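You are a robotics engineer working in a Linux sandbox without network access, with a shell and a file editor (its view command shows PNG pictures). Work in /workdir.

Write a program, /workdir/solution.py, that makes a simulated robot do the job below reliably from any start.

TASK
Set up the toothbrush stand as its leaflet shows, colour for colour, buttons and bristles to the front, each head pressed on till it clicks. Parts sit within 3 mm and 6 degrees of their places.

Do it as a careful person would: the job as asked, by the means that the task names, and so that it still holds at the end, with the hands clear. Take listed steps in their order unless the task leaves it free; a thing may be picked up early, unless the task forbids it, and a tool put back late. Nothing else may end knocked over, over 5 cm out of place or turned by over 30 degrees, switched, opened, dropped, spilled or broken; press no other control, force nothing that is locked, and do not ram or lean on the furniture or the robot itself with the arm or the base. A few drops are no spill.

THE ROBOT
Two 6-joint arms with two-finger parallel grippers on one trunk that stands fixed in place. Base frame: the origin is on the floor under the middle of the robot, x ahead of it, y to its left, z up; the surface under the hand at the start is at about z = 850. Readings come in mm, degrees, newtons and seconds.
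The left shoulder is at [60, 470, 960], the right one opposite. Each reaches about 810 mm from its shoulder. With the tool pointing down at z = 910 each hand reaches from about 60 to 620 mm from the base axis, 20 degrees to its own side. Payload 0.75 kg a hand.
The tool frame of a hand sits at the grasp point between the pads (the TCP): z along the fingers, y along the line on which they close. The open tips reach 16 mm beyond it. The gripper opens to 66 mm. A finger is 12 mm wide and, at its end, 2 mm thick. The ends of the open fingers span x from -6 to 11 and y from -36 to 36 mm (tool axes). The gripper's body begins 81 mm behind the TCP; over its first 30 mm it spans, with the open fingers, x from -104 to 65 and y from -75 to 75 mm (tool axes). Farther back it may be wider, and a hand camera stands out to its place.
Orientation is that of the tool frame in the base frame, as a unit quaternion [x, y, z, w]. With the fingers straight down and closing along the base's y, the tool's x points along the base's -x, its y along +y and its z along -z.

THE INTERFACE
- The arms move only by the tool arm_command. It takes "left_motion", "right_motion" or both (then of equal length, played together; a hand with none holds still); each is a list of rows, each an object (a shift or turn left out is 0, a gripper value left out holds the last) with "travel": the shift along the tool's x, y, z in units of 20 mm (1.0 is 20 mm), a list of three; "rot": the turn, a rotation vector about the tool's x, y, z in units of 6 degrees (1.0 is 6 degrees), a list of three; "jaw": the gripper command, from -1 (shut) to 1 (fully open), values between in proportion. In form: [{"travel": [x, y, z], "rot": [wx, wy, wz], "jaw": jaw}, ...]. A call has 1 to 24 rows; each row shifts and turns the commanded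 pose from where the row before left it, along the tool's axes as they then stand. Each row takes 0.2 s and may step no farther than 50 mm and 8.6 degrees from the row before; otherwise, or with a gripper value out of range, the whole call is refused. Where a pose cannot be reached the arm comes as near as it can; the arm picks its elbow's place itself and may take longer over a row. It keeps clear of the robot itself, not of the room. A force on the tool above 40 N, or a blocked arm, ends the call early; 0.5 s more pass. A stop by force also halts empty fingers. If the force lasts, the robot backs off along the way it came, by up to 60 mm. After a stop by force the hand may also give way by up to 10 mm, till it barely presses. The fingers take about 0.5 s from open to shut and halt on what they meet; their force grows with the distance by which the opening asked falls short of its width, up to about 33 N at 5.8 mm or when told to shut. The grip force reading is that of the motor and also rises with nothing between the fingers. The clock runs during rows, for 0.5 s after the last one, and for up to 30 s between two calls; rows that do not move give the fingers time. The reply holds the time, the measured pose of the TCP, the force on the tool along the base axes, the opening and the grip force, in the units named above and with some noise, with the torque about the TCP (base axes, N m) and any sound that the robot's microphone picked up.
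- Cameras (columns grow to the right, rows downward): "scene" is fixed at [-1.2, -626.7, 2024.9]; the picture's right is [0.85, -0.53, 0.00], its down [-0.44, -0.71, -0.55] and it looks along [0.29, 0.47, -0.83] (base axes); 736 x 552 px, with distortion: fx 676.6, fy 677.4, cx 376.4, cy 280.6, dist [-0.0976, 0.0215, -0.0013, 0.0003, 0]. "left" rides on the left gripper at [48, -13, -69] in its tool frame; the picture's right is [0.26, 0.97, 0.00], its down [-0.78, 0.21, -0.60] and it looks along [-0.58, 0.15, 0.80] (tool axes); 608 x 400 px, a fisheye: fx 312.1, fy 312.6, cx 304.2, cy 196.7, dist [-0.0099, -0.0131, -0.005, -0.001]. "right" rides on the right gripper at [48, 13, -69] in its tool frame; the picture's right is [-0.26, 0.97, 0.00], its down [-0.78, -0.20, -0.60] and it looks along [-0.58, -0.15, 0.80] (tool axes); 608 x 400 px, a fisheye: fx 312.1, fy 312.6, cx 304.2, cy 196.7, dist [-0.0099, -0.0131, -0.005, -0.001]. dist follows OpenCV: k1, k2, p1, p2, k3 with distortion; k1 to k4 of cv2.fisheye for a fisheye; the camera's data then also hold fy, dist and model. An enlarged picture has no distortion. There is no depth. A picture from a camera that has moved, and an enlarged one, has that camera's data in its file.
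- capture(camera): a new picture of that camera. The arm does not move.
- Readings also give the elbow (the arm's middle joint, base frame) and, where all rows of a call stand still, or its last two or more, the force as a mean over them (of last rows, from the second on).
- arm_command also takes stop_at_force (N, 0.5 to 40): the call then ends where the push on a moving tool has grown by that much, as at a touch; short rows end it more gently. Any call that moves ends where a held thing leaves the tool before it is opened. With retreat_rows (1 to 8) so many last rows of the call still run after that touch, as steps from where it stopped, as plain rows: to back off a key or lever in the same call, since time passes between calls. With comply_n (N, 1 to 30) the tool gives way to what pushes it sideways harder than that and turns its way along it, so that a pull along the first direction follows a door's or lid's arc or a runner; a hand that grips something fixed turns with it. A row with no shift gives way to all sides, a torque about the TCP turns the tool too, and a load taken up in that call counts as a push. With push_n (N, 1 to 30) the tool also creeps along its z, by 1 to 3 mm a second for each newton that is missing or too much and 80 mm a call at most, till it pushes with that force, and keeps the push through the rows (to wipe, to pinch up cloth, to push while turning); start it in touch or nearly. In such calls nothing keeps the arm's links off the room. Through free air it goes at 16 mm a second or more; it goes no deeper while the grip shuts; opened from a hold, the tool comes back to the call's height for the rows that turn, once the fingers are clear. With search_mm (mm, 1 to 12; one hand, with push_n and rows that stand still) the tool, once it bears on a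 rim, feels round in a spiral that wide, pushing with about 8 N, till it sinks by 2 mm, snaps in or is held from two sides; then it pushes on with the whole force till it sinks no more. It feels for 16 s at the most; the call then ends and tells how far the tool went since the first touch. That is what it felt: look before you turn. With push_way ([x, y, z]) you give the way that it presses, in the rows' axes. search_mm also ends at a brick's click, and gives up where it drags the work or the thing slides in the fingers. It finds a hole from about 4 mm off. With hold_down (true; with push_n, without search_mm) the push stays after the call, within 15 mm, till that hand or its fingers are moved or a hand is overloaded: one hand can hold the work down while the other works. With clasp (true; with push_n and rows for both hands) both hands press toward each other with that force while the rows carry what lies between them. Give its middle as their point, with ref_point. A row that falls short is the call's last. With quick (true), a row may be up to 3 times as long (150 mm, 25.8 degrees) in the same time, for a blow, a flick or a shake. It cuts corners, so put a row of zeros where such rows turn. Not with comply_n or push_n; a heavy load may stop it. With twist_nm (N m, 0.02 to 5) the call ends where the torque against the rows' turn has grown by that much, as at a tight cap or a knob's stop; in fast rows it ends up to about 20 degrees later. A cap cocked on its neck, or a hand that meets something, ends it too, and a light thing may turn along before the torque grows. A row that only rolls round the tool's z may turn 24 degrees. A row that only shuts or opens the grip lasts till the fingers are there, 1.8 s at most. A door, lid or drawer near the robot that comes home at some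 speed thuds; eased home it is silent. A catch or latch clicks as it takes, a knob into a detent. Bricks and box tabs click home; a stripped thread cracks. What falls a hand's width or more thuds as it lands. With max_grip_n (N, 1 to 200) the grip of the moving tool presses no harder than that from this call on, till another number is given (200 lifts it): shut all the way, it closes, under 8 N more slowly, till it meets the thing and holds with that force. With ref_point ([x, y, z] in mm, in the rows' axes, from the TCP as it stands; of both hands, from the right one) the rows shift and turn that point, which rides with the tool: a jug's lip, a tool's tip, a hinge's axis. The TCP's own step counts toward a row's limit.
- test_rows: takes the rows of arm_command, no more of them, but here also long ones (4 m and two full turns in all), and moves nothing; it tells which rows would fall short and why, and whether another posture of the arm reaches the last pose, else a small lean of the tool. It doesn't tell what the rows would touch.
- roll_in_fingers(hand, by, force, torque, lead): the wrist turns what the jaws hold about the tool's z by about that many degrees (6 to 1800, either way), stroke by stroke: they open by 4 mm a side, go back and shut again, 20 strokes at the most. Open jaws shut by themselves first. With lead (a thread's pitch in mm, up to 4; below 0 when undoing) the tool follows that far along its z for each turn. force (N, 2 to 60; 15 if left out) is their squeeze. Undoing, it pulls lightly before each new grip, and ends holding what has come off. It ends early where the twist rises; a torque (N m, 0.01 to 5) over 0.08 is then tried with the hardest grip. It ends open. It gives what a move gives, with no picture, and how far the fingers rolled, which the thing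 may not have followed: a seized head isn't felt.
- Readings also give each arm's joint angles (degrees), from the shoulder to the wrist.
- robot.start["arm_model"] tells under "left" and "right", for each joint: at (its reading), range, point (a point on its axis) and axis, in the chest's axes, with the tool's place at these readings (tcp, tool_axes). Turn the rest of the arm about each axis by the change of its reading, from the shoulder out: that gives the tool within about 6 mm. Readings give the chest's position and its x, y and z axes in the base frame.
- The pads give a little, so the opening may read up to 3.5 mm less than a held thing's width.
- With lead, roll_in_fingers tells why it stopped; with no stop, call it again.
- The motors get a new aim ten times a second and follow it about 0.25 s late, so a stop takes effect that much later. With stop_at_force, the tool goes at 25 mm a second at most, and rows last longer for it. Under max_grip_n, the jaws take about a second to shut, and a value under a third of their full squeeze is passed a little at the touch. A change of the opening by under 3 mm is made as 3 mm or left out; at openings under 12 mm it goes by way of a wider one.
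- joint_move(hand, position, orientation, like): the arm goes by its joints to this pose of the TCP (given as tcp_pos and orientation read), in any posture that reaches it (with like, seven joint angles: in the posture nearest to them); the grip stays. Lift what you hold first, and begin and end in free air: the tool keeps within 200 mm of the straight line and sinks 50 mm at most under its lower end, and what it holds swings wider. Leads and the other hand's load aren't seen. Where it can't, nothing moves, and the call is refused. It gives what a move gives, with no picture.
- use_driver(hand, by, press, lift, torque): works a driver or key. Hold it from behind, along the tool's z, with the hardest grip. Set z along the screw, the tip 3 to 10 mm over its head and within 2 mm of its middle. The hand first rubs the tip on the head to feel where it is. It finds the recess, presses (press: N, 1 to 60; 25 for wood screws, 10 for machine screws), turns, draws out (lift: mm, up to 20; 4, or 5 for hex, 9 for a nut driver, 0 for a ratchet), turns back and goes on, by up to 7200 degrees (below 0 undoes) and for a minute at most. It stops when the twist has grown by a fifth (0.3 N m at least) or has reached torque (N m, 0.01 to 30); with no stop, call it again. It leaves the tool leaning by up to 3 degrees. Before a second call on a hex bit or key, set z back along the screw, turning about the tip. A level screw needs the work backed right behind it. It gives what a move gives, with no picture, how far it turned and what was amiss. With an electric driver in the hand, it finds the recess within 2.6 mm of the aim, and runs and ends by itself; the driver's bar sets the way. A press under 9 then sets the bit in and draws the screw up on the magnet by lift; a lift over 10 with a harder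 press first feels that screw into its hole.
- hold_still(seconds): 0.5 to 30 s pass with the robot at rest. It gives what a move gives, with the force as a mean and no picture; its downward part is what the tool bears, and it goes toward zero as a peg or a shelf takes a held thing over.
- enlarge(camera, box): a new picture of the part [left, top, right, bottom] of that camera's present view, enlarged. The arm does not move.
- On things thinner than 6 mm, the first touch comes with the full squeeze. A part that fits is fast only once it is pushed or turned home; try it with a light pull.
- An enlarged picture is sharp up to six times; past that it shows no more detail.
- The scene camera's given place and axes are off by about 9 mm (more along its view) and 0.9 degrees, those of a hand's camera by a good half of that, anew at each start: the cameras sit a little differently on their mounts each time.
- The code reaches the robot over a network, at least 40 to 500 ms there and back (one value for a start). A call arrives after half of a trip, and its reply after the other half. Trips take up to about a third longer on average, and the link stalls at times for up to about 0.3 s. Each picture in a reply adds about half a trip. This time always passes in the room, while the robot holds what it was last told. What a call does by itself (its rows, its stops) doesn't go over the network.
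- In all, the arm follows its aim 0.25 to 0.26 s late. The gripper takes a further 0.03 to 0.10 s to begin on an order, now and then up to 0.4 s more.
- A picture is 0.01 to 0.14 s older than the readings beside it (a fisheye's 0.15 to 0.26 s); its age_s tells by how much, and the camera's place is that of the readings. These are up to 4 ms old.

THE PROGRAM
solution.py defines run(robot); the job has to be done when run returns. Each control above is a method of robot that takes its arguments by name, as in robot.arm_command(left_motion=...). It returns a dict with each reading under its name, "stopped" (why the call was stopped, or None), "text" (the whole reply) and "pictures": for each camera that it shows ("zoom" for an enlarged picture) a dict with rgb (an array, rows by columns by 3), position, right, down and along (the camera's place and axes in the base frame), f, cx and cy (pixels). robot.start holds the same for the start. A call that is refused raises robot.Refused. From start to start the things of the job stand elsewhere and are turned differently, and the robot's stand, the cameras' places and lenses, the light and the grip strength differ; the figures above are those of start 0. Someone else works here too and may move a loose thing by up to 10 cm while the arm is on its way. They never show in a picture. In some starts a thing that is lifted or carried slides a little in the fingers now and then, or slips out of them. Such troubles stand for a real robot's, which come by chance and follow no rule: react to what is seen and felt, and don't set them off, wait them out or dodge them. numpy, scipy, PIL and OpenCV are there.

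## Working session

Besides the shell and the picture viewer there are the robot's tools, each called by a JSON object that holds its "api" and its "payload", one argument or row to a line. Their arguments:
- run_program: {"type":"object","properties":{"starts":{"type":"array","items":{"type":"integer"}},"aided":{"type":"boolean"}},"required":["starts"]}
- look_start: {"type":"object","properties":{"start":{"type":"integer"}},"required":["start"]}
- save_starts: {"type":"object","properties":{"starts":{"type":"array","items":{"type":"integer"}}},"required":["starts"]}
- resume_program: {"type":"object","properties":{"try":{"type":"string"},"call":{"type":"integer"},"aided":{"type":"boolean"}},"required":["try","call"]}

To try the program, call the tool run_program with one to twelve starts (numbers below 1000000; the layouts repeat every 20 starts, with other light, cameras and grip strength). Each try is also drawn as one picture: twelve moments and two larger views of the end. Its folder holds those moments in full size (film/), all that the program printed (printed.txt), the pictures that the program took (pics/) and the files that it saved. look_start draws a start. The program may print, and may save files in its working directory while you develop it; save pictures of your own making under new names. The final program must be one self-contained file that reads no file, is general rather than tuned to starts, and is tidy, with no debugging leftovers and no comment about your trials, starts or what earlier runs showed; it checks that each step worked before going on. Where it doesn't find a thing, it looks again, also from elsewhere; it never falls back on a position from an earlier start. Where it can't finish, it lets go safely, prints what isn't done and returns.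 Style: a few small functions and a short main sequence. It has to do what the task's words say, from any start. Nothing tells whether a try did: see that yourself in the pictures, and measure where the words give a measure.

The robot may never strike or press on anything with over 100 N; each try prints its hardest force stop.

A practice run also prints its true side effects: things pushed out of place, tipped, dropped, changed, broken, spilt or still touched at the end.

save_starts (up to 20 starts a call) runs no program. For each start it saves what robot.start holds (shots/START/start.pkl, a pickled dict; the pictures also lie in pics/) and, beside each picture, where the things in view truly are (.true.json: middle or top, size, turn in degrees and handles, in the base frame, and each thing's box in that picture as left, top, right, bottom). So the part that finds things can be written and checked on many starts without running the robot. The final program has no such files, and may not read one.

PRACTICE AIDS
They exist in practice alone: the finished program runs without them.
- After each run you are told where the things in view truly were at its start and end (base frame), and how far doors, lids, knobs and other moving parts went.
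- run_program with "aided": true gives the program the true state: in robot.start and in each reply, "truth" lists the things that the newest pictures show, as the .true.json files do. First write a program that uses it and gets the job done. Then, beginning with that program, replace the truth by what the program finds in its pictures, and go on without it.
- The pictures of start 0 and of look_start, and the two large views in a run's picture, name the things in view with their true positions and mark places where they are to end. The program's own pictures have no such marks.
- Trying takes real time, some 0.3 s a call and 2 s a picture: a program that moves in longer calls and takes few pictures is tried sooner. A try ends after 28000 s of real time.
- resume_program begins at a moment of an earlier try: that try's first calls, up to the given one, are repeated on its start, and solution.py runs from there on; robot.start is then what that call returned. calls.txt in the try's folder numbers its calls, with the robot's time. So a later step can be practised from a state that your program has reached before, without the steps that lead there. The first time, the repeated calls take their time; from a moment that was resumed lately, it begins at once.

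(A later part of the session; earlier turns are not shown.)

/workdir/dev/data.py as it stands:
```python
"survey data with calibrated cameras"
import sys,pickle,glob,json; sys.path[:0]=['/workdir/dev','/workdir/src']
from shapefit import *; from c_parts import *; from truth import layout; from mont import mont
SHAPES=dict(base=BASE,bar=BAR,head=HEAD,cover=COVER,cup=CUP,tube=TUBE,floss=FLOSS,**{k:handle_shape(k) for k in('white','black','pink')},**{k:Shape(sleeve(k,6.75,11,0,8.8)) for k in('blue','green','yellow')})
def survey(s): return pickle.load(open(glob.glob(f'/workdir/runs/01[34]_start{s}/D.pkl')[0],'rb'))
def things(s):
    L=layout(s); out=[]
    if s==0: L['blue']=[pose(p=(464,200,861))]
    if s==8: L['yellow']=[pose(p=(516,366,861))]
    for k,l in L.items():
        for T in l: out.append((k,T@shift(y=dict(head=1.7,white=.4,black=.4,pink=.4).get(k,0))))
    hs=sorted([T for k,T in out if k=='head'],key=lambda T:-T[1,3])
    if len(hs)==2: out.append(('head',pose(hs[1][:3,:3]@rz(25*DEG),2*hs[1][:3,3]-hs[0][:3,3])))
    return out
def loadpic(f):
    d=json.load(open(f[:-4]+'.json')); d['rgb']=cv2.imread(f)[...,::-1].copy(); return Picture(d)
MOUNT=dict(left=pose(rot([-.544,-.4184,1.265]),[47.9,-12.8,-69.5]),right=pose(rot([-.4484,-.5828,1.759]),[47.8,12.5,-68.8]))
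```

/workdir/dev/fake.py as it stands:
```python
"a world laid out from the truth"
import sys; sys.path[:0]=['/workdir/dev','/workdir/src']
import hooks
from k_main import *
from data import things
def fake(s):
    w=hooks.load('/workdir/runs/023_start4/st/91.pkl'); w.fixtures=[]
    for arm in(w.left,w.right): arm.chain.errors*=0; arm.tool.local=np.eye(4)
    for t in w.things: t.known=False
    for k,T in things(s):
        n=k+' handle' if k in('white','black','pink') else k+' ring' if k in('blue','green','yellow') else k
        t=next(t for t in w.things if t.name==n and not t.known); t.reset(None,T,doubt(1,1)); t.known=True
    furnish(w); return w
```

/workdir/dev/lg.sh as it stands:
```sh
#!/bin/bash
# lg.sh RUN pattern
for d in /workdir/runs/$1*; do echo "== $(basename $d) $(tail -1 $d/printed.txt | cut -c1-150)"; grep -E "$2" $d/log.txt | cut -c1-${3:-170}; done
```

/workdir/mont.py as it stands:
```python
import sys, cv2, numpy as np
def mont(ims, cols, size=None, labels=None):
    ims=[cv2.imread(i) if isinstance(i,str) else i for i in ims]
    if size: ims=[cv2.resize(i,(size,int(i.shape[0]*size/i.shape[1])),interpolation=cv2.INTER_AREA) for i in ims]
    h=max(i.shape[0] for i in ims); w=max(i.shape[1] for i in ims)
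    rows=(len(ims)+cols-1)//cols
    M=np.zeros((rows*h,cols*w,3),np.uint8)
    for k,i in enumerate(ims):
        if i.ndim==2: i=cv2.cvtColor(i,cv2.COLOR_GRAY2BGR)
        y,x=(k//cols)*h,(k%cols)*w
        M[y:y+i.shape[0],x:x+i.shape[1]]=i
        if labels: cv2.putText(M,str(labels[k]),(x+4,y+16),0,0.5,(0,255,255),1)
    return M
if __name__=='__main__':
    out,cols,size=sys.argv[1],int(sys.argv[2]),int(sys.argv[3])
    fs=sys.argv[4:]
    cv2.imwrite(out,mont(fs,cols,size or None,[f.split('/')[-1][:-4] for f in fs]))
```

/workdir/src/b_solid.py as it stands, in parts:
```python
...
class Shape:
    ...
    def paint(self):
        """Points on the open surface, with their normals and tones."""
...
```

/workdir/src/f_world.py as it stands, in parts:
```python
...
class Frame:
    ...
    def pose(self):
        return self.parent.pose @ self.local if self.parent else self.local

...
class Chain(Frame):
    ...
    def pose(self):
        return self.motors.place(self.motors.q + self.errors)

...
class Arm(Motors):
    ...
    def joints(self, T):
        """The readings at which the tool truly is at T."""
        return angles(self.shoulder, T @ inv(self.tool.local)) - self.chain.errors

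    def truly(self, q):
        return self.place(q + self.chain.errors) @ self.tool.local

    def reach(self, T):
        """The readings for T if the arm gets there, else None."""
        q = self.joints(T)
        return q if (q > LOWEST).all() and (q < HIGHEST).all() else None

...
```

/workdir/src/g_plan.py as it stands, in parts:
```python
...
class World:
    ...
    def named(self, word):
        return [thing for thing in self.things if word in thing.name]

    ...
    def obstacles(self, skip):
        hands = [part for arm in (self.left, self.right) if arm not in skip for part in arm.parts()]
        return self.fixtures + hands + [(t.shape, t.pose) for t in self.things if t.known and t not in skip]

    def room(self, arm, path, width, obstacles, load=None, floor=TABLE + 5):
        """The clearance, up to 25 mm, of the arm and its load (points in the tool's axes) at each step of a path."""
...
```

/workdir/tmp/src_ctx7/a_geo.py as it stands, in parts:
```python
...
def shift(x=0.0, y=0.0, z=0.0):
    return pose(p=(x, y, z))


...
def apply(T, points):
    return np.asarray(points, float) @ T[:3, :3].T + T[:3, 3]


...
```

{"api": "run_program", "payload": {
  "starts": [22,24,27,30,36,39],
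  "aided": true
}}

```text
start 22: the program ran to its end; ended at 1262 s after 723 calls; force stops 0; side effects: teeth cover is still touched; picture: runs/041_start22/film.png
truly, at the start (base frame, mm): toothbrush stand base middle [453.0, 39.0, 869.0], turned -6.0 degrees; brush holder bar middle [410.0, 382.0, 864.0], turned -85.0 degrees; white toothbrush handle middle [485.0, 378.0, 937.0], turned -60.0 degrees; blue ring middle [566.0, 316.0, 865.0], turned -85.0 degrees; bristle cover middle [580.0, -297.0, 867.0], turned 93.0 degrees; black toothbrush handle middle [490.0, 310.0, 937.0], turned -115.0 degrees; yellow ring middle [555.0, 452.0, 865.0], turned -85.0 degrees; bristle cover middle [464.0, -151.0, 867.0], turned 105.0 degrees; pink toothbrush handle middle [479.0, 446.0, 937.0], turned -75.0 degrees; green ring middle [561.0, 384.0, 865.0], turned -85.0 degrees; bristle cover middle [451.0, -313.0, 867.0], turned -64.0 degrees; rinse cup middle [532.0, -103.0, 895.0], turned -30.0 degrees; mint toothpaste tube middle [506.0, -204.0, 917.0], turned -158.0 degrees; purple floss box middle [520.0, -262.0, 879.0], turned -102.0 degrees; sonic brush head middle [414.0, -118.0, 893.0], turned -104.0 degrees; sonic brush head middle [420.0, -178.0, 893.0], turned -69.0 degrees
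truly, at the end (base frame, mm): toothbrush stand base middle [406.0, 83.0, 869.0], turned -88.0 degrees; brush holder bar middle [433.0, 84.0, 881.0], turned -88.0 degrees; white toothbrush handle middle [432.0, 149.0, 954.0], turned -85.0 degrees; blue ring middle [432.0, 149.0, 1012.0], turned 173.0 degrees; bristle cover middle [400.0, -104.0, 898.0], turned -44.0 degrees; black toothbrush handle middle [434.0, 84.0, 954.0], turned -86.0 degrees; yellow ring middle [433.0, 85.0, 1012.0], turned -59.0 degrees; bristle cover middle [463.0, -151.0, 867.0], turned 105.0 degrees; pink toothbrush handle middle [436.0, 19.0, 954.0], turned -88.0 degrees; green ring middle [436.0, 19.0, 1012.0], turned -83.0 degrees; bristle cover middle [450.0, -312.0, 867.0], turned -64.0 degrees; rinse cup middle [531.0, -103.0, 895.0], turned -30.0 degrees; mint toothpaste tube middle [505.0, -204.0, 917.0], turned -158.0 degrees; purple floss box middle [519.0, -262.0, 879.0], turned -102.0 degrees; sonic brush head middle [430.0, 148.0, 1055.0], turned -82.0 degrees; sonic brush head middle [434.0, 19.0, 1055.0], turned -93.0 degrees
FAIL Stuck('the left arm has no clear way')

start 24: the program ran to its end; ended at 527 s after 293 calls; force stops 0; side effects: teeth handle black is still touched; picture: runs/041_start24/film.png
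truly, at the start (base frame, mm): toothbrush stand base middle [444.0, -2.0, 869.0], turned 111.0 degrees; brush holder bar middle [360.0, 281.0, 864.0], turned -89.0 degrees; white toothbrush handle middle [434.0, 272.0, 937.0], turned -64.0 degrees; blue ring middle [512.0, 206.0, 865.0], turned -89.0 degrees; bristle cover middle [397.0, -410.0, 867.0], turned -27.0 degrees; black toothbrush handle middle [436.0, 204.0, 937.0], turned -119.0 degrees; yellow ring middle [509.0, 342.0, 865.0], turned -89.0 degrees; bristle cover middle [545.0, -213.0, 867.0], turned -149.0 degrees; pink toothbrush handle middle [433.0, 340.0, 937.0], turned -79.0 degrees; green ring middle [510.0, 274.0, 865.0], turned -89.0 degrees; bristle cover middle [457.0, -405.0, 867.0], turned -172.0 degrees; rinse cup middle [453.0, -223.0, 895.0], turned -54.0 degrees; mint toothpaste tube middle [568.0, -333.0, 917.0], turned -144.0 degrees; purple floss box middle [496.0, -361.0, 879.0], turned 26.0 degrees; sonic brush head middle [373.0, -231.0, 893.0], turned -107.0 degrees; sonic brush head middle [376.0, -292.0, 893.0], turned -72.0 degrees
truly, at the end (base frame, mm): toothbrush stand base middle [358.0, -18.0, 869.0], turned -92.0 degrees; brush holder bar middle [387.0, -19.0, 881.0], turned -92.0 degrees; white toothbrush handle middle [389.0, 45.0, 954.0], turned -93.0 degrees; blue ring middle [512.0, 206.0, 865.0], turned -89.0 degrees; bristle cover middle [397.0, -410.0, 867.0], turned -27.0 degrees; black toothbrush handle middle [435.0, 205.0, 972.0], turned -119.0 degrees; yellow ring middle [509.0, 342.0, 865.0], turned -89.0 degrees; bristle cover middle [545.0, -213.0, 867.0], turned -149.0 degrees; pink toothbrush handle middle [385.0, -84.0, 954.0], turned -89.0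 degrees; green ring middle [510.0, 274.0, 865.0], turned -89.0 degrees; bristle cover middle [457.0, -405.0, 867.0], turned -172.0 degrees; rinse cup middle [453.0, -223.0, 895.0], turned -54.0 degrees; mint toothpaste tube middle [568.0, -333.0, 917.0], turned -144.0 degrees; purple floss box middle [496.0, -361.0, 879.0], turned 26.0 degrees; sonic brush head middle [373.0, -231.0, 893.0], turned -107.0 degrees; sonic brush head middle [376.0, -292.0, 893.0], turned -72.0 degrees
FAIL Stuck('the left arm has no clear way')

start 27: the program ran to its end; ended at 437 s after 238 calls; force stops 0; side effects: teeth handle black is still touched; picture: runs/041_start27/film.png
truly, at the start (base frame, mm): toothbrush stand base middle [496.0, -10.0, 869.0], turned -143.0 degrees; brush holder bar middle [415.0, 268.0, 864.0], turned -94.0 degrees; white toothbrush handle middle [489.0, 254.0, 937.0], turned -69.0 degrees; blue ring middle [560.0, 181.0, 865.0], turned -94.0 degrees; bristle cover middle [471.0, -373.0, 867.0], turned -75.0 degrees; black toothbrush handle middle [484.0, 186.0, 937.0], turned -124.0 degrees; yellow ring middle [569.0, 316.0, 865.0], turned -94.0 degrees; bristle cover middle [408.0, -376.0, 867.0], turned 51.0 degrees; pink toothbrush handle middle [493.0, 321.0, 937.0], turned -84.0 degrees; green ring middle [565.0, 249.0, 865.0], turned -94.0 degrees; bristle cover middle [498.0, -280.0, 867.0], turned -41.0 degrees; rinse cup middle [584.0, -221.0, 895.0], turned -137.0 degrees; mint toothpaste tube middle [567.0, -314.0, 917.0], turned -95.0 degrees; purple floss box middle [472.0, -197.0, 879.0], turned -164.0 degrees; sonic brush head middle [420.0, -207.0, 893.0], turned -115.0 degrees; sonic brush head middle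 [414.0, -267.0, 893.0], turned -80.0 degrees
truly, at the end (base frame, mm): toothbrush stand base middle [409.0, -7.0, 869.0], turned -90.0 degrees; brush holder bar middle [437.0, -6.0, 881.0], turned -90.0 degrees; white toothbrush handle middle [437.0, 58.0, 954.0], turned -90.0 degrees; blue ring middle [560.0, 181.0, 865.0], turned -94.0 degrees; bristle cover middle [471.0, -373.0, 867.0], turned -75.0 degrees; black toothbrush handle middle [484.0, 187.0, 969.0], turned -124.0 degrees; yellow ring middle [569.0, 317.0, 865.0], turned -94.0 degrees; bristle cover middle [408.0, -376.0, 867.0], turned 51.0 degrees; pink toothbrush handle middle [437.0, -72.0, 954.0], turned -89.0 degrees; green ring middle [564.0, 249.0, 865.0], turned -94.0 degrees; bristle cover middle [498.0, -280.0, 867.0], turned -41.0 degrees; rinse cup middle [584.0, -221.0, 895.0], turned -137.0 degrees; mint toothpaste tube middle [567.0, -314.0, 917.0], turned -95.0 degrees; purple floss box middle [472.0, -197.0, 879.0], turned -164.0 degrees; sonic brush head middle [420.0, -207.0, 893.0], turned -115.0 degrees; sonic brush head middle [414.0, -267.0, 893.0], turned -80.0 degrees
FAIL Stuck('the left arm has no clear way')

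start 30: the program ran to its end; ended at 120 s after 42 calls; force stops 0; side effects: none; picture: runs/041_start30/film.png
truly, at the start (base frame, mm): toothbrush stand base middle [523.0, 18.0, 869.0], turned 92.0 degrees; brush holder bar middle [381.0, 32.0, 859.0], turned 72.0 degrees; white toothbrush handle middle [442.0, 270.0, 937.0], turned -65.0 degrees; blue ring middle [518.0, 202.0, 865.0], turned -90.0 degrees; bristle cover middle [462.0, -247.0, 867.0], turned 179.0 degrees; black toothbrush handle middle [442.0, 202.0, 937.0], turned -120.0 degrees; yellow ring middle [518.0, 338.0, 865.0], turned -90.0 degrees; bristle cover middle [408.0, -292.0, 867.0], turned 164.0 degrees; pink toothbrush handle middle [442.0, 338.0, 937.0], turned -80.0 degrees; green ring middle [518.0, 270.0, 865.0], turned -90.0 degrees; bristle cover middle [354.0, -413.0, 867.0], turned 71.0 degrees; rinse cup middle [523.0, -244.0, 895.0], turned -99.0 degrees; mint toothpaste tube middle [472.0, -332.0, 917.0], turned -14.0 degrees; purple floss box middle [417.0, -331.0, 879.0], turned 167.0 degrees; sonic brush head middle [371.0, -210.0, 893.0], turned -119.0 degrees; sonic brush head middle [361.0, -271.0, 893.0], turned -84.0 degrees
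truly, at the end (base frame, mm): toothbrush stand base middle [523.0, 18.0, 869.0], turned 92.0 degrees; brush holder bar middle [381.0, 32.0, 859.0], turned 72.0 degrees; white toothbrush handle middle [442.0, 270.0, 937.0], turned -65.0 degrees; blue ring middle [518.0, 202.0, 865.0], turned -90.0 degrees; bristle cover middle [462.0, -247.0, 867.0], turned 179.0 degrees; black toothbrush handle middle [442.0, 202.0, 937.0], turned -120.0 degrees; yellow ring middle [518.0, 338.0, 865.0], turned -90.0 degrees; bristle cover middle [408.0, -292.0, 867.0], turned 164.0 degrees; pink toothbrush handle middle [442.0, 338.0, 937.0], turned -80.0 degrees; green ring middle [518.0, 270.0, 865.0], turned -90.0 degrees; bristle cover middle [354.0, -413.0, 867.0], turned 71.0 degrees; rinse cup middle [523.0, -244.0, 895.0], turned -99.0 degrees; mint toothpaste tube middle [472.0, -332.0, 917.0], turned -14.0 degrees; purple floss box middle [417.0, -331.0, 879.0], turned 167.0 degrees; sonic brush head middle [371.0, -210.0, 893.0], turned -119.0 degrees; sonic brush head middle [361.0, -271.0, 893.0], turned -84.0 degrees
FAIL Stuck('not all handles and heads are to be seen')

start 36: the program ran to its end; ended at 1741 s after 1048 calls; force stops 0; side effects: teeth floss is still touched; picture: runs/041_start36/film.png
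truly, at the start (base frame, mm): toothbrush stand base middle [384.0, -4.0, 869.0], turned 16.0 degrees; brush holder bar middle [318.0, 328.0, 864.0], turned -82.0 degrees; white toothbrush handle middle [393.0, 302.0, 937.0], turned -61.0 degrees; blue ring middle [473.0, 240.0, 865.0], turned -86.0 degrees; bristle cover middle [404.0, -204.0, 867.0], turned -131.0 degrees; black toothbrush handle middle [397.0, 234.0, 937.0], turned -116.0 degrees; yellow ring middle [464.0, 375.0, 865.0], turned -86.0 degrees; bristle cover middle [310.0, -359.0, 867.0], turned 61.0 degrees; pink toothbrush handle middle [388.0, 370.0, 937.0], turned -76.0 degrees; green ring middle [468.0, 307.0, 865.0], turned -86.0 degrees; bristle cover middle [472.0, -156.0, 867.0], turned -153.0 degrees; rinse cup middle [402.0, -148.0, 895.0], turned 80.0 degrees; mint toothpaste tube middle [495.0, -229.0, 917.0], turned -104.0 degrees; sonic brush head middle [315.0, -158.0, 893.0], turned -113.0 degrees; sonic brush head middle [312.0, -219.0, 893.0], turned -78.0 degrees; sonic brush head middle [310.0, -279.0, 893.0], turned -53.0 degrees
truly, at the end (base frame, mm): toothbrush stand base middle [314.0, 38.0, 869.0], turned -89.0 degrees; brush holder bar middle [343.0, 39.0, 881.0], turned -89.0 degrees; white toothbrush handle middle [341.0, 104.0, 954.0], turned -93.0 degrees; blue ring middle [342.0, 104.0, 1012.0], turned 169.0 degrees; bristle cover middle [339.0, 41.0, 1083.0], turned -85.0 degrees; black toothbrush handle middle [342.0, 39.0, 954.0], turned -88.0 degrees; yellow ring middle [342.0, 39.0, 1012.0], turned -86.0 degrees; bristle cover middle [339.0, 105.0, 1083.0], turned 90.0 degrees; pink toothbrush handle middle [344.0, -26.0, 954.0], turned -87.0 degrees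; green ring middle [343.0, -26.0, 1012.0], turned -72.0 degrees; bristle cover middle [341.0, -26.0, 1083.0], turned 1.0 degrees; rinse cup middle [283.0, 116.0, 912.0], turned 85.0 degrees; mint toothpaste tube middle [283.0, 38.0, 934.0], turned -90.0 degrees; purple floss box middle [292.0, -38.0, 931.0], turned 96.0 degrees; sonic brush head middle [340.0, 104.0, 1055.0], turned -89.0 degrees; sonic brush head middle [342.0, -26.0, 1055.0], turned -87.0 degrees
FAIL Stuck("the floss doesn't go in")

start 39: the program ran to its end; ended at 1257 s after 769 calls; force stops 0; side effects: none; picture: runs/041_start39/film.png
truly, at the start (base frame, mm): toothbrush stand base middle [443.0, 54.0, 869.0], turned 81.0 degrees; brush holder bar middle [361.0, 336.0, 864.0], turned -89.0 degrees; white toothbrush handle middle [435.0, 328.0, 937.0], turned -64.0 degrees; blue ring middle [513.0, 262.0, 865.0], turned -89.0 degrees; bristle cover middle [406.0, -243.0, 867.0], turned 88.0 degrees; black toothbrush handle middle [437.0, 260.0, 937.0], turned -119.0 degrees; yellow ring middle [510.0, 398.0, 865.0], turned -89.0 degrees; bristle cover middle [495.0, -359.0, 867.0], turned 81.0 degrees; pink toothbrush handle middle [434.0, 396.0, 937.0], turned -79.0 degrees; green ring middle [511.0, 330.0, 865.0], turned -89.0 degrees; bristle cover middle [378.0, -339.0, 867.0], turned 10.0 degrees; rinse cup middle [522.0, -180.0, 895.0], turned -90.0 degrees; mint toothpaste tube middle [438.0, -362.0, 917.0], turned -7.0 degrees; purple floss box middle [546.0, -352.0, 879.0], turned 24.0 degrees; sonic brush head middle [366.0, -171.0, 893.0], turned -110.0 degrees; sonic brush head middle [366.0, -232.0, 893.0], turned -75.0 degrees
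truly, at the end (base frame, mm): toothbrush stand base middle [355.0, 27.0, 869.0], turned -92.0 degrees; brush holder bar middle [383.0, 26.0, 881.0], turned -92.0 degrees; white toothbrush handle middle [385.0, 92.0, 954.0], turned -92.0 degrees; blue ring middle [385.0, 92.0, 1012.0], turned 167.0 degrees; bristle cover middle [406.0, -244.0, 867.0], turned 88.0 degrees; black toothbrush handle middle [383.0, 27.0, 954.0], turned -92.0 degrees; yellow ring middle [383.0, 27.0, 1012.0], turned -12.0 degrees; bristle cover middle [495.0, -360.0, 867.0], turned 81.0 degrees; pink toothbrush handle middle [381.0, -39.0, 954.0], turned -90.0 degrees; green ring middle [381.0, -39.0, 1012.0], turned -79.0 degrees; bristle cover middle [378.0, -340.0, 867.0], turned 10.0 degrees; rinse cup middle [522.0, -181.0, 895.0], turned -90.0 degrees; mint toothpaste tube middle [438.0, -363.0, 917.0], turned -7.0 degrees; purple floss box middle [546.0, -353.0, 879.0], turned 25.0 degrees; sonic brush head middle [383.0, 92.0, 1055.0], turned -91.0 degrees; sonic brush head middle [382.0, 26.0, 1055.0], turned -71.0 degrees
FAIL Stuck("the head isn't clearly to be seen")
```

```bash
cd /workdir; dev/lg.sh 041_start36 "plan|down|END|TRUE|LOST|MOVED|SLID|!!|MARK" 170 | tail -90
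```

```text
[59] !! arm_command stopped in row 21 (left hand): the held thing left the tool; the commanded pose is now the measured one
[77] !! arm_command stopped in row 19 (left hand): the held thing left the tool; the commanded pose is now the measured one
[95] !! arm_command stopped in row 17 (left hand): the held thing left the tool; the commanded pose is now the measured one
[135] MARK faced cpu 16
[137] plan bar left 1.1 (((0, 13, 40, 0), (1, 13, 40, 0)), 0)
[184] down 1 [-0.3  0.8  0.7 -0.   0.1  0. ] [ 0.5 -1.2  1.1]
[190] END bar True True [-0.6  1.  -0.7 -0.1 -0.   0.1]
[190] TRUE bar at [-0.5 29.  31. ] yaw 0 tilt 0 | est [-0.6 28.9 30.3] yaw 0.1 age 0
[190] MARK bar cpu 21
[196] plan pink handle left 0.2 (((0, 62, 50, 330), (1, 62, 50, 330)), 0)
[228] down 0 [ 0.3  0.2  0.5  0.1 -0.6  0. ] [-1.  -1.4  1.1]
[236] END pink handle True True [ 0.5 -0.5  0.3 -0.2 -0.1  2.9]
[236] TRUE pink handle at [ 64.5  28.9 104. ] yaw 2 tilt 0 | est [ 64.5  27.9 104.3] yaw 2.7 age 0
[236] MARK pink handle cpu 29
[242] plan white handle left 0.2 (((0, 114, 50, 310), (1, 114, 50, 310)), 0)
[274] down 0 [-0.1 -0.2  0.5  0.5 -0.9 -0.6] [ 0.9 -0.6  5.2]
[282] END white handle True True [-0.2  0.4  0.5 -0.1 -0.  -1.6]
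[282] TRUE white handle at [-65.5  28.1 104. ] yaw -1 tilt 0 | est [-66.3  28.6 104.8] yaw -1.4 age 0
[282] MARK white handle cpu 38
[288] plan black handle left 0.7 (((0, 114, 30, 90), (1, 114, 30, 90)), 0)
[319] down 0 [-0.2  0.9  2.   0.3 -0.5 -0.1] [ 0.5 -2.5  1.3]
[327] END black handle True True [ 0.1 -0.7  0.2 -0.1 -0.2 -0. ]
[327] TRUE black handle at [ -0.5  28.  104. ] yaw 0 tilt 0 | est [ -0.7  27.7 104.4] yaw 0.1 age 0
[327] MARK black handle cpu 46
[332] plan green ring left 0.8 (((0, 4.8, 30, 350), (1, 4.8, 30, 0)), 10)
[366] down 0 [-0.1  0.7  3.7  0.5 -0.  -0.2] [ 1.5 -3.   0.8]
[372] END green ring True True [ 0.2  0.2 -0.5  0.3  0.2  0.1]
[372] TRUE green ring at [ 64.5  28.9 162. ] yaw -0 tilt 0 | est [ 64.6  28.6 162.3] yaw -0.0 age 0
[372] MARK green ring cpu 50
[376] plan yellow ring left 0.8 (((0, 4.8, 30, 0), (1, 4.8, 30, 0)), 0)
[410] down 0 [-0.8  0.6  4.4  0.4 -0.2  1. ] [ 1.1 -1.1  2.7]
[416] END yellow ring True True [ 0.  -0.2 -0.2  0.2  0.   0.3]
[416] TRUE yellow ring at [ -0.5  28.  162. ] yaw 0 tilt 0 | est [ -0.9  28.1 162.5] yaw -0.0 age 0
[416] MARK yellow ring cpu 55
[421] plan blue ring left 0.8 (((0, 4.8, 30, 100), (1, 4.8, 30, 0)), 260)
[453] down 0 [-0.9  0.4  5.2  0.3  1.1  1.3] [ 0.9 -1.   1.7]
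[459] END blue ring True True [-0.1 -0.3 -0.5 -0.4  0.   0.1]
[459] TRUE blue ring at [-66.5  28.2 162. ] yaw -0 tilt 0 | est [-66.6  28.6 162.6] yaw -0.0 age 0
[459] MARK blue ring cpu 60
[470] plan head left 1.8 (((0, 16, 45, 80), (1, 16, 45, 80)), 0)
[502] down 0 [ 1.5  3.5  6.5  1.1 -2.2  0.1] [ 0.1 -0.9  8.9]
[507] !! arm_command None heard: snap
[514] END head True True [-0.1  0.2 -0.4  0.7 -1.2  4.4]
[514] TRUE head at [-64.6  26.1 205. ] yaw 4 tilt 1 | est [-65.6  26.3 205.3] yaw 3.9 age 0
[534] END head True True [-0.3 -0.  -0.4 -0.   0.2 -1.5]
[534] TRUE head at [-64.5  27.1 205. ] yaw 0 tilt 0 | est [-65.5  26.9 205.4] yaw -2.2 age 0
[534] MARK head cpu 71
[541] plan head right 2.2 (((0, 16, 40, 170), (1, 16, 40, 170)), 0)
[574] down 0 [-3.5  1.7  6.6 -0.1 -0.4 -0.4] [3.3 4.1 9.8]
[579] !! arm_command None heard: snap
[586] END head True True [-0.  -0.6  0.   0.  -0.2  2.9]
[586] TRUE head at [-64.5  27.1 205. ] yaw 0 tilt 0 | est [ -1.7  26.9 205.1] yaw 2.8 age 0
[586] MARK head cpu 78
[591] plan head right 1.8 (((0, 16, 45, 80), (1, 16, 45, 80)), 0)
[627] down 0 [-1.   1.7  5.5  2.1  1.6  0.1] [ 1.1  3.8 11.4]
[631] !! arm_command None heard: snap
[638] END head True True [-0.   0.7  0.1  0.6  1.2 -2.7]
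[638] TRUE head at [ 64.5  26.9 205. ] yaw 2 tilt 1 | est [ 64.1  26.5 205.3] yaw -1.5 age 0
[638] MARK head cpu 83
[647] plan cover right 1.6 (((0, 17, 50, 90), (1, 17, 50, 180)), 90)
[679] down 0 [-2.7  0.6 17.9  2.5 -0.5 -0.9] [ 3.5  3.4 11.6]
[685] END cover True True [ 1.   2.4 -0.1  0.3 -6.  -0.1]
[685] TRUE cover at [-67.6  24.2 233. ] yaw -2 tilt 7 | est [-68.3  24.4 233.1] yaw -2.0 age 0
[703] END cover True True [ 0.9  0.9  0.1  0.1 -0.1  0.4]
[703] TRUE cover at [-66.6  25.2 233. ] yaw -1 tilt 1 | est [-66.8  25.8 233.4] yaw -1.5 age 0
[703] MARK cover cpu 88
[710] plan cover right 4.7 (((0, 17, 50, 90), (1, 17, 50, 180)), 90)
[744] down 0 [-1.3  0.9  0.2  0.1 -0.4 -0.4] [3.3 4.5 2.7]
[750] END cover True True [ 1.2  1.1  0.1  0.1 -5.2  0.9]
[750] TRUE cover at [ -1.6  25.  233. ] yaw 5 tilt 5 | est [ -2.4  24.7 233.2] yaw 4.6 age 0
[770] END cover True True [ 0.8  1.8  0.3  0.  -0.6 -0.4]
[770] TRUE cover at [ -2.6  25.  233. ] yaw 4 tilt 0 | est [ -3.   25.  233.1] yaw 3.3 age 0
[770] MARK cover cpu 95
[775] plan cover right 6.7 (((0, 17, 25, 0), (1, 17, 25, 180)), 180)
[812] down 0 [-0.1 -0.8 -0.7 -0.4 -0.3 -0.8] [5.5 6.  3.6]
[818] END cover True True [-0.2 -1.  -0.1 -1.5  0.1 -0. ]
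[818] TRUE cover at [ 64.5  25.9 233. ] yaw 0 tilt 2 | est [ 63.7  25.3 233.2] yaw -0.1 age 0
[818] MARK cover cpu 112
[823] plan cup right 0.3 (((0, 40, 55, 90), (1, 40, 55, 100)), 10)
[849] down 0 [-0.1 -0.3  1.  -0.4 -0.2  0.4] [-0.1 -3.5  0.7]
[855] END cup True True [-0.7 -0.3 -0.  -0.2 -0.  -0.5]
[855] TRUE cup at [-78.5 -29.6  62. ] yaw -0 tilt 0 | est [-78.7 -29.2  62. ] yaw -0.0 age 0
[855] MARK cup cpu 120
[860] plan tube right 1.4 (((0, 29, 55, 100), (1, 29, 55, 100)), 0)
[891] down 0 [ 0.3 -0.5  0.9 -0.2  0.2 -0.2] [1.3 1.  1.4]
[899] END tube True True [-0.3 -0.3  0.4 -0.3 -0.3 -0.4]
[899] TRUE tube at [ -0.5 -31.   84. ] yaw -1 tilt 0 | est [ -0.7 -30.   84.4] yaw -0.4 age 0
[899] MARK tube cpu 127
[904] plan floss right 0.5 (((0, 38, 50, 180), (1, 38, 50, 180)), 0)
g_plan.Stuck: the floss doesn't go in
```

View /workdir/runs/041_start36/film.png

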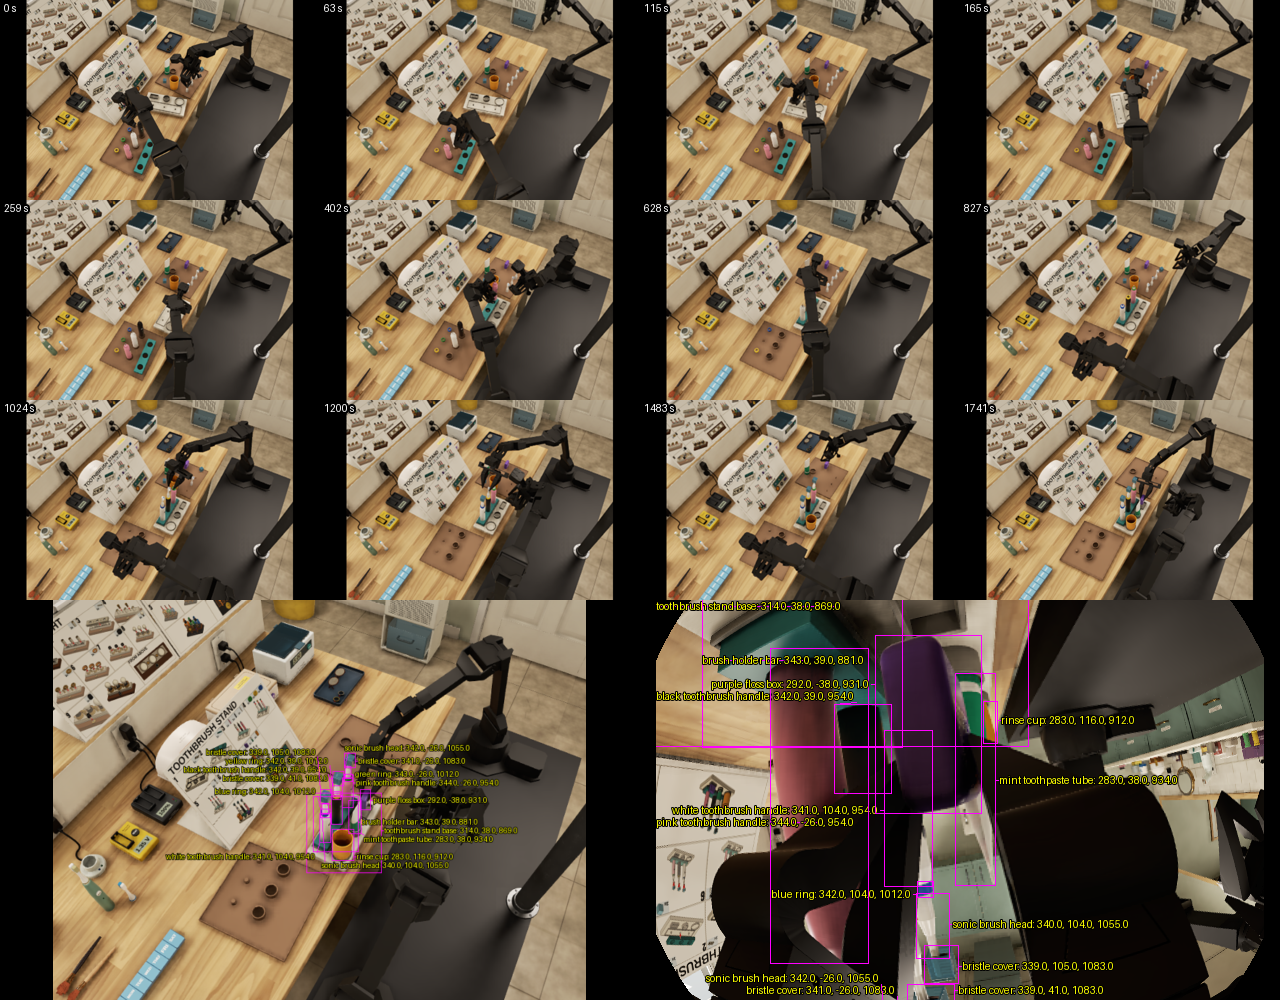

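```bash
cd /workdir; awk -F'[][]' '$2>=904 && $2<=960' runs/041_start36/log.txt | cut -c1-260 | grep -v " go " | head -40
```

```text
[904] view 260 r flos 1.00/.81/s1.0/z1
[904] plan floss right 0.5 (((0, 38, 50, 180), (1, 38, 50, 180)), 0)
[908] view 261 r base .75/.50/s.1/z1 flos .88/.71/s1.0/z1
[912] view 262 r base .82/.50/s.1/z1 flos .91/.55/s1.0/z1
[916] grip 17.0 18
[918]   spy floss [405, -339, 915] y91 t1 d36
[918] view 263 r base .69/.84/s.4/z2 flos .86/.51/s.8/z2
[918] held [ 0.2  0.6 -0.3 -1.2 -1.8  0.3]
[922]   spy floss [294, -38, 934] y91 t2 d321
[922] view 264 r base .87/.88/s.3/z1 bar .95/.78/s.4/z2 whitH .69/.87/s.2/z0 blacH .92/.68/s.1/z1 pinkH .93/.64/s.3/z1 tube .79/.31/s.3/z2 cup .66/.69/s.2/z1 head .97/.86/s.2/z0 head .93/.95/s.5/z1 flos .74/.60/s.9/z2 cove .84/.84/s.9/z0 cove .88/.63/s.3/z0 bl
[923] view 265 l base .92/.84/s.6/z1 bar .94/.36/s.3/z0 whitH .99/.39/s.1/z0 blacH .98/.34/s.3/z0 pinkH .81/.79/s.6/z1 tube .94/.55/s.4/z1 cup .88/.82/s.7/z1 head .58/.95/s.5/z1 head .71/.86/s.5/z0 flos .86/.64/s.7/z1 cove .92/.76/s.9/z0 cove 1.00/.80/s.9/z1 y
[928] lower [ 7.9 -2.9 16.7] [ 5.9 -3.4 13.1] [ 3.6 -3.9  9.4] [ 2.1 -2.3  5.3]
[929]   spy floss [288, -40, 912] y93 t1 d24
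[929] view 266 r base .68/.76/s.4/z2 bar .98/.64/s.3/z2 whitH .75/.84/s.1/z1 blacH .92/.27/s.1/z1 pinkH .95/.55/s.1/z1 tube .58/.29/s.3/z1 cup .97/.39/s.1/z1 flos .70/.59/s1.0/z5
[930] view 267 l base .80/.72/s.2/z1 bar .96/.62/s.1/z2 blacH .94/.50/s.0/z1 pinkH .78/.50/s.0/z1 flos .49/.71/s.6/z1
[930] rel [-0.7  4.1 15.3 -0.   1.1 -3.1]
[935] lower [ 0.9 -0.2  1.1] [ 1.1 -0.2  0.3] [1.4 0.  0.5] [1.6 0.5 0. ] [ 1.8  0.8 -0.1]
[937]   spy floss [293, -41, 932] y96 t2 d21
[937] view 268 r base .82/.90/s.3/z1 bar .93/.66/s.4/z2 whitH .97/.50/s.1/z0 blacH .73/.62/s.1/z1 pinkH .95/.61/s.3/z1 tube .57/.37/s.3/z0 cup .63/.42/s.2/z0 head .90/.94/s.3/z0 flos .84/.63/s.9/z1 cove .92/.83/s.7/z0
[938] view 269 l base .88/.85/s.6/z1 bar .95/.36/s.3/z1 whitH .99/.38/s.1/z0 blacH .99/.48/s.3/z1 pinkH .90/.84/s.6/z2 tube .90/.47/s.4/z1 cup .88/.81/s.6/z0 head .63/.95/s.5/z1 head .69/.84/s.5/z0 flos .37/.69/s.7/z0 cove .93/.75/s.9/z0 cove 1.00/.77/s.9/z0 y
[942] lower [ 5.3 -2.3 14.2] [ 6.8 -1.4 13.7] [ 2.8 -0.9  8.5]
[943]   spy floss [287, -39, 917] y98 t3 d16
[943] view 270 r base .71/.77/s.4/z1 bar .91/.66/s.3/z2 blacH .91/.24/s.1/z0 pinkH .98/.58/s.1/z1 tube .74/.50/s.3/z2 cup .95/.50/s.1/z1 flos .80/.62/s1.0/z3
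[944] view 271 l base .73/.70/s.2/z1 bar .96/.57/s.1/z2 blacH .93/.27/s.0/z1 pinkH .84/.50/s.1/z1 flos .62/.65/s.6/z5
[944] rel [ 1.3  3.4 20.5  0.5 -1.9 -0.2]
[952] lower [ 1.9 -2.6  8.7] [ 2.  -1.4  6.4] [ 0.7 -0.9  3.3] [-0.6 -0.5  1.5] [0.2 0.3 1.1] [0.8 0.5 1. ] [1.8 1.4 1. ] [2.4 1.8 1. ]
[954]   spy floss [291, -36, 932] y98 t1 d16
[954] view 272 r base .81/.85/s.3/z1 bar .81/.63/s.4/z1 blacH .83/.62/s.1/z1 pinkH .96/.58/s.3/z1 tube .50/.24/s.3/z1 cup .57/.25/s.2/z0 head .99/.81/s.2/z0 flos .81/.52/s1.0/z1 cove .85/.82/s.6/z1
[955] view 273 l base .93/.86/s.6/z0 bar .95/.33/s.3/z1 blacH .99/.54/s.3/z1 pinkH .88/.81/s.4/z1 tube .91/.58/s.4/z1 cup .89/.81/s.6/z0 head .65/.94/s.5/z0 head .75/.85/s.5/z0 flos .51/.74/s.6/z1 cove .92/.79/s.9/z0 cove 1.00/.79/s.9/z0 yellR 1.00/.77/s.6/z0 
[960] lower [ 5.  -2.3 16.3] [ 3.2 -1.7 12.4] [ 1.5 -1.3  9.1] [ 1.3 -1.   5.5]
```

```bash
cd /workdir; for s in 24 27; do grep -B9 -m1 "FAIL" runs/041_start$s/log.txt | cut -c1-240; grep -A1 "File" runs/041_start$s/log.txt | tail -9 | grep -v "^--"| cut -c1-150; done;  grep -E "plan|MARK" runs/041_start27/log.txt | tail -3
```

```text
[287]   go [424. 210. 994.] miss [-0.3  1.5 -1.3] dq [0.1  0.01 0.13 0.07 0.18 0.41] F [-3.  2. -0.] w 41.8 
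[288] view 77 l blacH .84/.83/s.9/z1 cup .63/.36/s.2/z1 cove .99/.68/s1.0/z0 blueR .86/.51/s.7/z0 yellR .93/.31/s1.0/z0 greeR .91/.42/s1.0/z0
[289]   go [436. 205. 976.] miss [-1.2  0.7 -1.6] dq [-0.09  0.    0.21  0.24  0.14  0.11] F [-4.  3. -0.] w 41.8 
[290]   go [435. 205. 976.] miss [ 0.4  0.2 -0.1] dq [ 0.19 -0.02  0.09 -0.54 -0.29  0.19] F [-0. -0. -1.] w 41.8 
[291] grip 26.6 27.8
[292]   go [ 436.  205. 1011.] miss [-1.1  0.2 -1. ] dq [-0.04 -0.09  0.24 -0.1  -0.04  0.5 ] F [ 0. -1. -4.] w 26.6 
[293]   spy black [435, 205, 972] y-119 t1 d35
[293] view 78 l blacH .85/.84/s.8/z1 cup .76/.54/s.4/z0 cove .99/.62/s1.0/z0 blueR .88/.67/s.5/z0 yellR .91/.26/s1.0/z1 greeR .92/.39/s1.0/z0
[293] held [ 0.1 -0.3  0.4  0.2  0.  -0.2]
[293] FAIL Traceback (most recent call last):
  File "/workdir/src/j_pick.py", line 242, in carry
    self.bring()
  File "/workdir/src/j_pick.py", line 146, in bring
    world.move(arm, self.over(way.clear + 24))
  File "/workdir/src/g_plan.py", line 100, in move
    raise Stuck(f"the {arm.hand} arm has no clear way")
[232] view 72 l bar .94/.83/s.3/z1 whitH .98/.86/s.5/z1 blacH .92/.82/s.8/z1 pinkH .93/.92/s.0/z0 cup .87/.83/s.2/z0 blueR .92/.66/s.7/z1 yellR .92/.24/s1.0/z0 greeR .93/.58/s1.0/z0
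[233]   go [479. 181. 985.] miss [0.7 0.3 0.6] dq [ 0.09 -0.03 -0.   -0.09 -0.15 -0.18] F [-4.  3. -0.] w 41.8 
[234]   go [479. 181. 985.] miss [0.8 0.3 0.7] dq [ 0.11 -0.01 -0.08 -0.12 -0.05  0.5 ] F [-1.  2.  0.] w 41.8 
[235]   go [479. 181. 985.] miss [0.7 0.2 0.3] dq [ 0.1  -0.02  0.07 -0.13 -0.29  0.35] F [1. 0. 0.] w 41.8 
[236] grip 27.0 27.8
[237]   go [ 480.  182. 1020.] miss [-1.2  0.2 -3.4] dq [-0.02  0.21  0.13 -0.18  0.29  0.14] F [ 0.  0. -4.] w 27.0 
[238]   spy black [483, 187, 969] y-124 t1 d32
[238] view 73 l bar .95/.50/s.1/z0 whitH .97/.89/s.4/z1 blacH .88/.85/s.8/z1 cup .70/.90/s.3/z0 blueR .92/.72/s.5/z2 yellR .91/.27/s1.0/z1 greeR .92/.64/s1.0/z0
[238] held [ 1.1  0.2  0.5 -0.  -0.7  0.7]
[238] FAIL Traceback (most recent call last):
  File "/workdir/src/j_pick.py", line 242, in carry
    self.bring()
  File "/workdir/src/j_pick.py", line 146, in bring
    world.move(arm, self.over(way.clear + 24))
  File "/workdir/src/g_plan.py", line 100, in move
    raise Stuck(f"the {arm.hand} arm has no clear way")
[227] plan black handle left 0.8 (((0, 114, 35, 90), (1, 114, 35, 90)), 0)
  File "/workdir/src/g_plan.py", line 100, in move
g_plan.Stuck: the left arm has no clear way
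```

```bash
cd /workdir; python mont.py tmp/m.png 3 400 runs/041_start36/ov/{263,264,265,266,267,270}.jpg; ls tmp/m.png
```

```text
tmp/m.png
```

View /workdir/tmp/m.png

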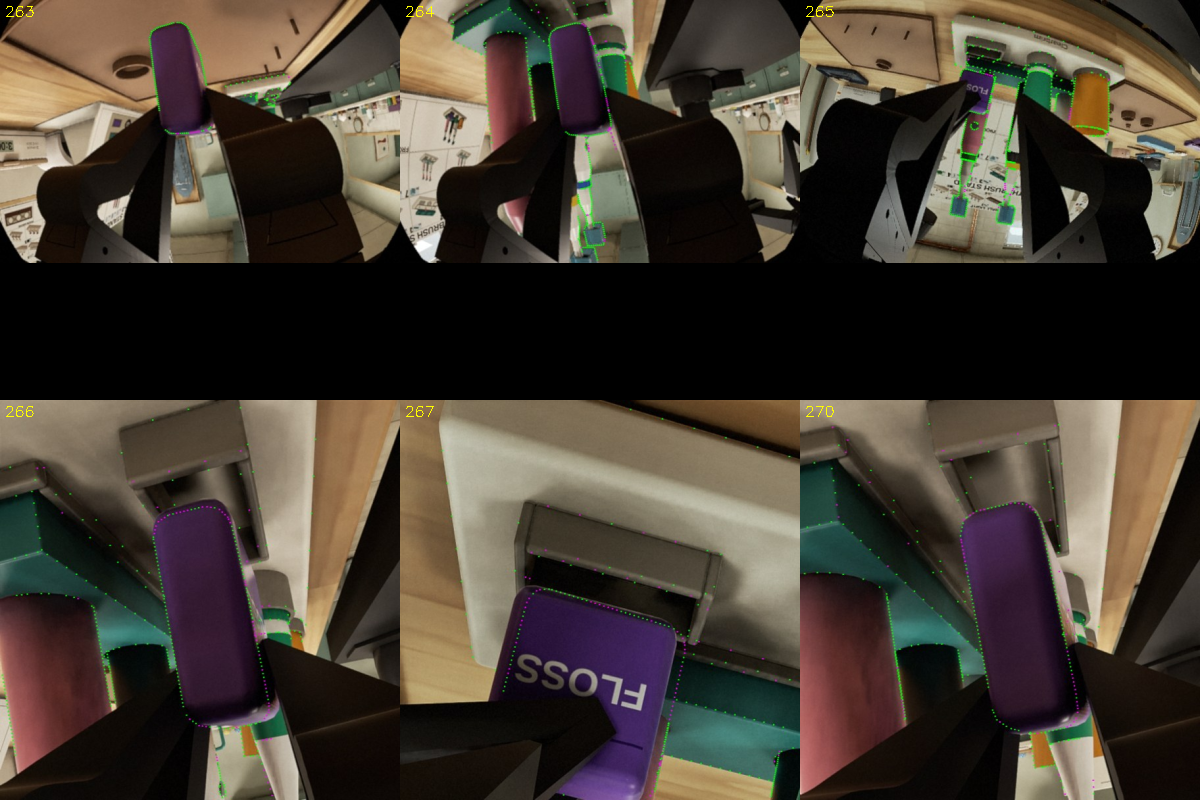

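```bash
cd /workdir; export OMP_NUM_THREADS=1 OPENBLAS_NUM_THREADS=1
cat > tmp/t1.py <<'E'
import sys; sys.path[:0]=['/workdir/dev']
from fake import *
import pickle
w=hooks.load('runs/041_start27/st/v238.pkl'); arm=w.left; bar=w.named('bar')[0]; t=arm.held
T=bar.pose@shift(z=42)@inv(t.local); goal=arm.joints(T); print(goal/DEG, arm.q/DEG, T[:3,3])
load=apply(t.local,t.shape.paint[0]); obs=w.obstacles([arm,t]); first,last=w.room(arm,[arm.q,goal],arm.width,obs,load,TABLE); print(first,last)
for back,rise in itertools.product((0,50,110),(0,90,150,220)):
    ends=[arm.truly(q) for q in(arm.q,goal)]; top=min(T[2,3] for T in ends)+rise
    V=[shift(*-back*T[:2,2],max(top-T[2,3],0))@T for T in ends]; vias=[arm.reach(T) for T in V]
    corners=[arm.q]+[q for q in vias if q is not None]+[goal]
    print(back,rise,[q is not None for q in vias],[(arm.joints(T)/DEG).round() for T,q in zip(V,vias) if q is None],[w.room(arm,np.linspace(a,b,20),arm.width,obs,load,TABLE).min().round() for a,b in zip(corners,corners[1:])])
E
python tmp/t1.py; grep -B7 -m1 "FAIL" runs/041_start22/log.txt | cut -c1-200; grep -E "plan" runs/041_start22/log.txt | tail -2;  grep -A1 "File" runs/041_start22/log.txt | tail -9 | grep -v "^--"| cut -c1-150
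```

```text
[-62.4   39.91  41.07  30.69  78.27 -64.39] [-34.91   6.85  98.01   1.52  37.06  -5.39] [ 430.7     0.9  1034.54]
17.70931418279679 24.000000000000796
0 0 [True, True] [] [np.float64(18.0), np.float64(2.0), np.float64(24.0)]
0 90 [True, False] [array([-62.,  49.,  11.,  31.,  96., -54.])] [np.float64(18.0), np.float64(-2.0)]
0 150 [True, False] [array([-62.,  45.,  11.,  31., 100., -51.])] [np.float64(18.0), np.float64(-3.0)]
0 220 [True, False] [array([-62.,  40.,  11.,  32., 104., -49.])] [np.float64(18.0), np.float64(-2.0)]
50 0 [True, True] [] [np.float64(18.0), np.float64(-13.0), np.float64(24.0)]
50 90 [True, False] [array([-65.,  43.,  23.,  31.,  93., -59.])] [np.float64(18.0), np.float64(-7.0)]
50 150 [True, False] [array([-65.,  44.,  11.,  33., 102., -53.])] [np.float64(18.0), np.float64(-8.0)]
50 220 [True, False] [array([-65.,  39.,  11.,  33., 106., -50.])] [np.float64(18.0), np.float64(-7.0)]
110 0 [True, True] [] [np.float64(18.0), np.float64(-2.0), np.float64(24.0)]
110 90 [True, True] [] [np.float64(18.0), np.float64(0.0), np.float64(24.0)]
110 150 [True, False] [array([-69.,  43.,  11.,  34., 104., -55.])] [np.float64(18.0), np.float64(-11.0)]
110 220 [True, False] [array([-69.,  38.,  11.,  35., 108., -52.])] [np.float64(18.0), np.float64(-9.0)]
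[718]   go [ 400. -102.  878.] miss [1.1 0.2 1.3] dq [ 0.14  0.06 -0.42 -0.34  0.39  0.2 ] F [-5.  7. -0.] w 34.6 
[719]   go [ 400. -101.  878.] miss [ 1.5  1.  -1.1] dq [ 0.12  0.03  0.17  0.2  -0.2  -0.35] F [ 4. -8. -2.] w 34.6 
[720]   go [ 400. -101.  878.] miss [ 0.4  0.4 -0. ] dq [ 0.02  0.05 -0.13  0.04  0.21  0.11] F [-2.  3. -2.] w 34.6 
[721] grip 20.6 20.6
[722]   go [ 401. -103.  916.] miss [-0.5 -0.2 -5.2] dq [-0.05  0.58 -0.27 -0.01  0.19 -0.05] F [-0. -2. -4.] w 20.6 
[723] view 204 l base .93/.49/s.1/z1 bar .96/.50/s.0/z2 tube .75/.85/s.6/z1 cup .98/.76/s.2/z1 cove .97/.91/s.7/z1 cove .99/.54/s.3/z1
[723] held [ 1.5 -0.6 -3.1 -0.2  0.8 -0.2]
[723] FAIL Traceback (most recent call last):
  File "/workdir/src/g_plan.py", line 100, in move
g_plan.Stuck: the left arm has no clear way
  File "/workdir/src/j_pick.py", line 242, in carry
    self.bring()
  File "/workdir/src/j_pick.py", line 146, in bring
    world.move(arm, self.over(way.clear + 24))
  File "/workdir/src/g_plan.py", line 100, in move
    raise Stuck(f"the {arm.hand} arm has no clear way")
```

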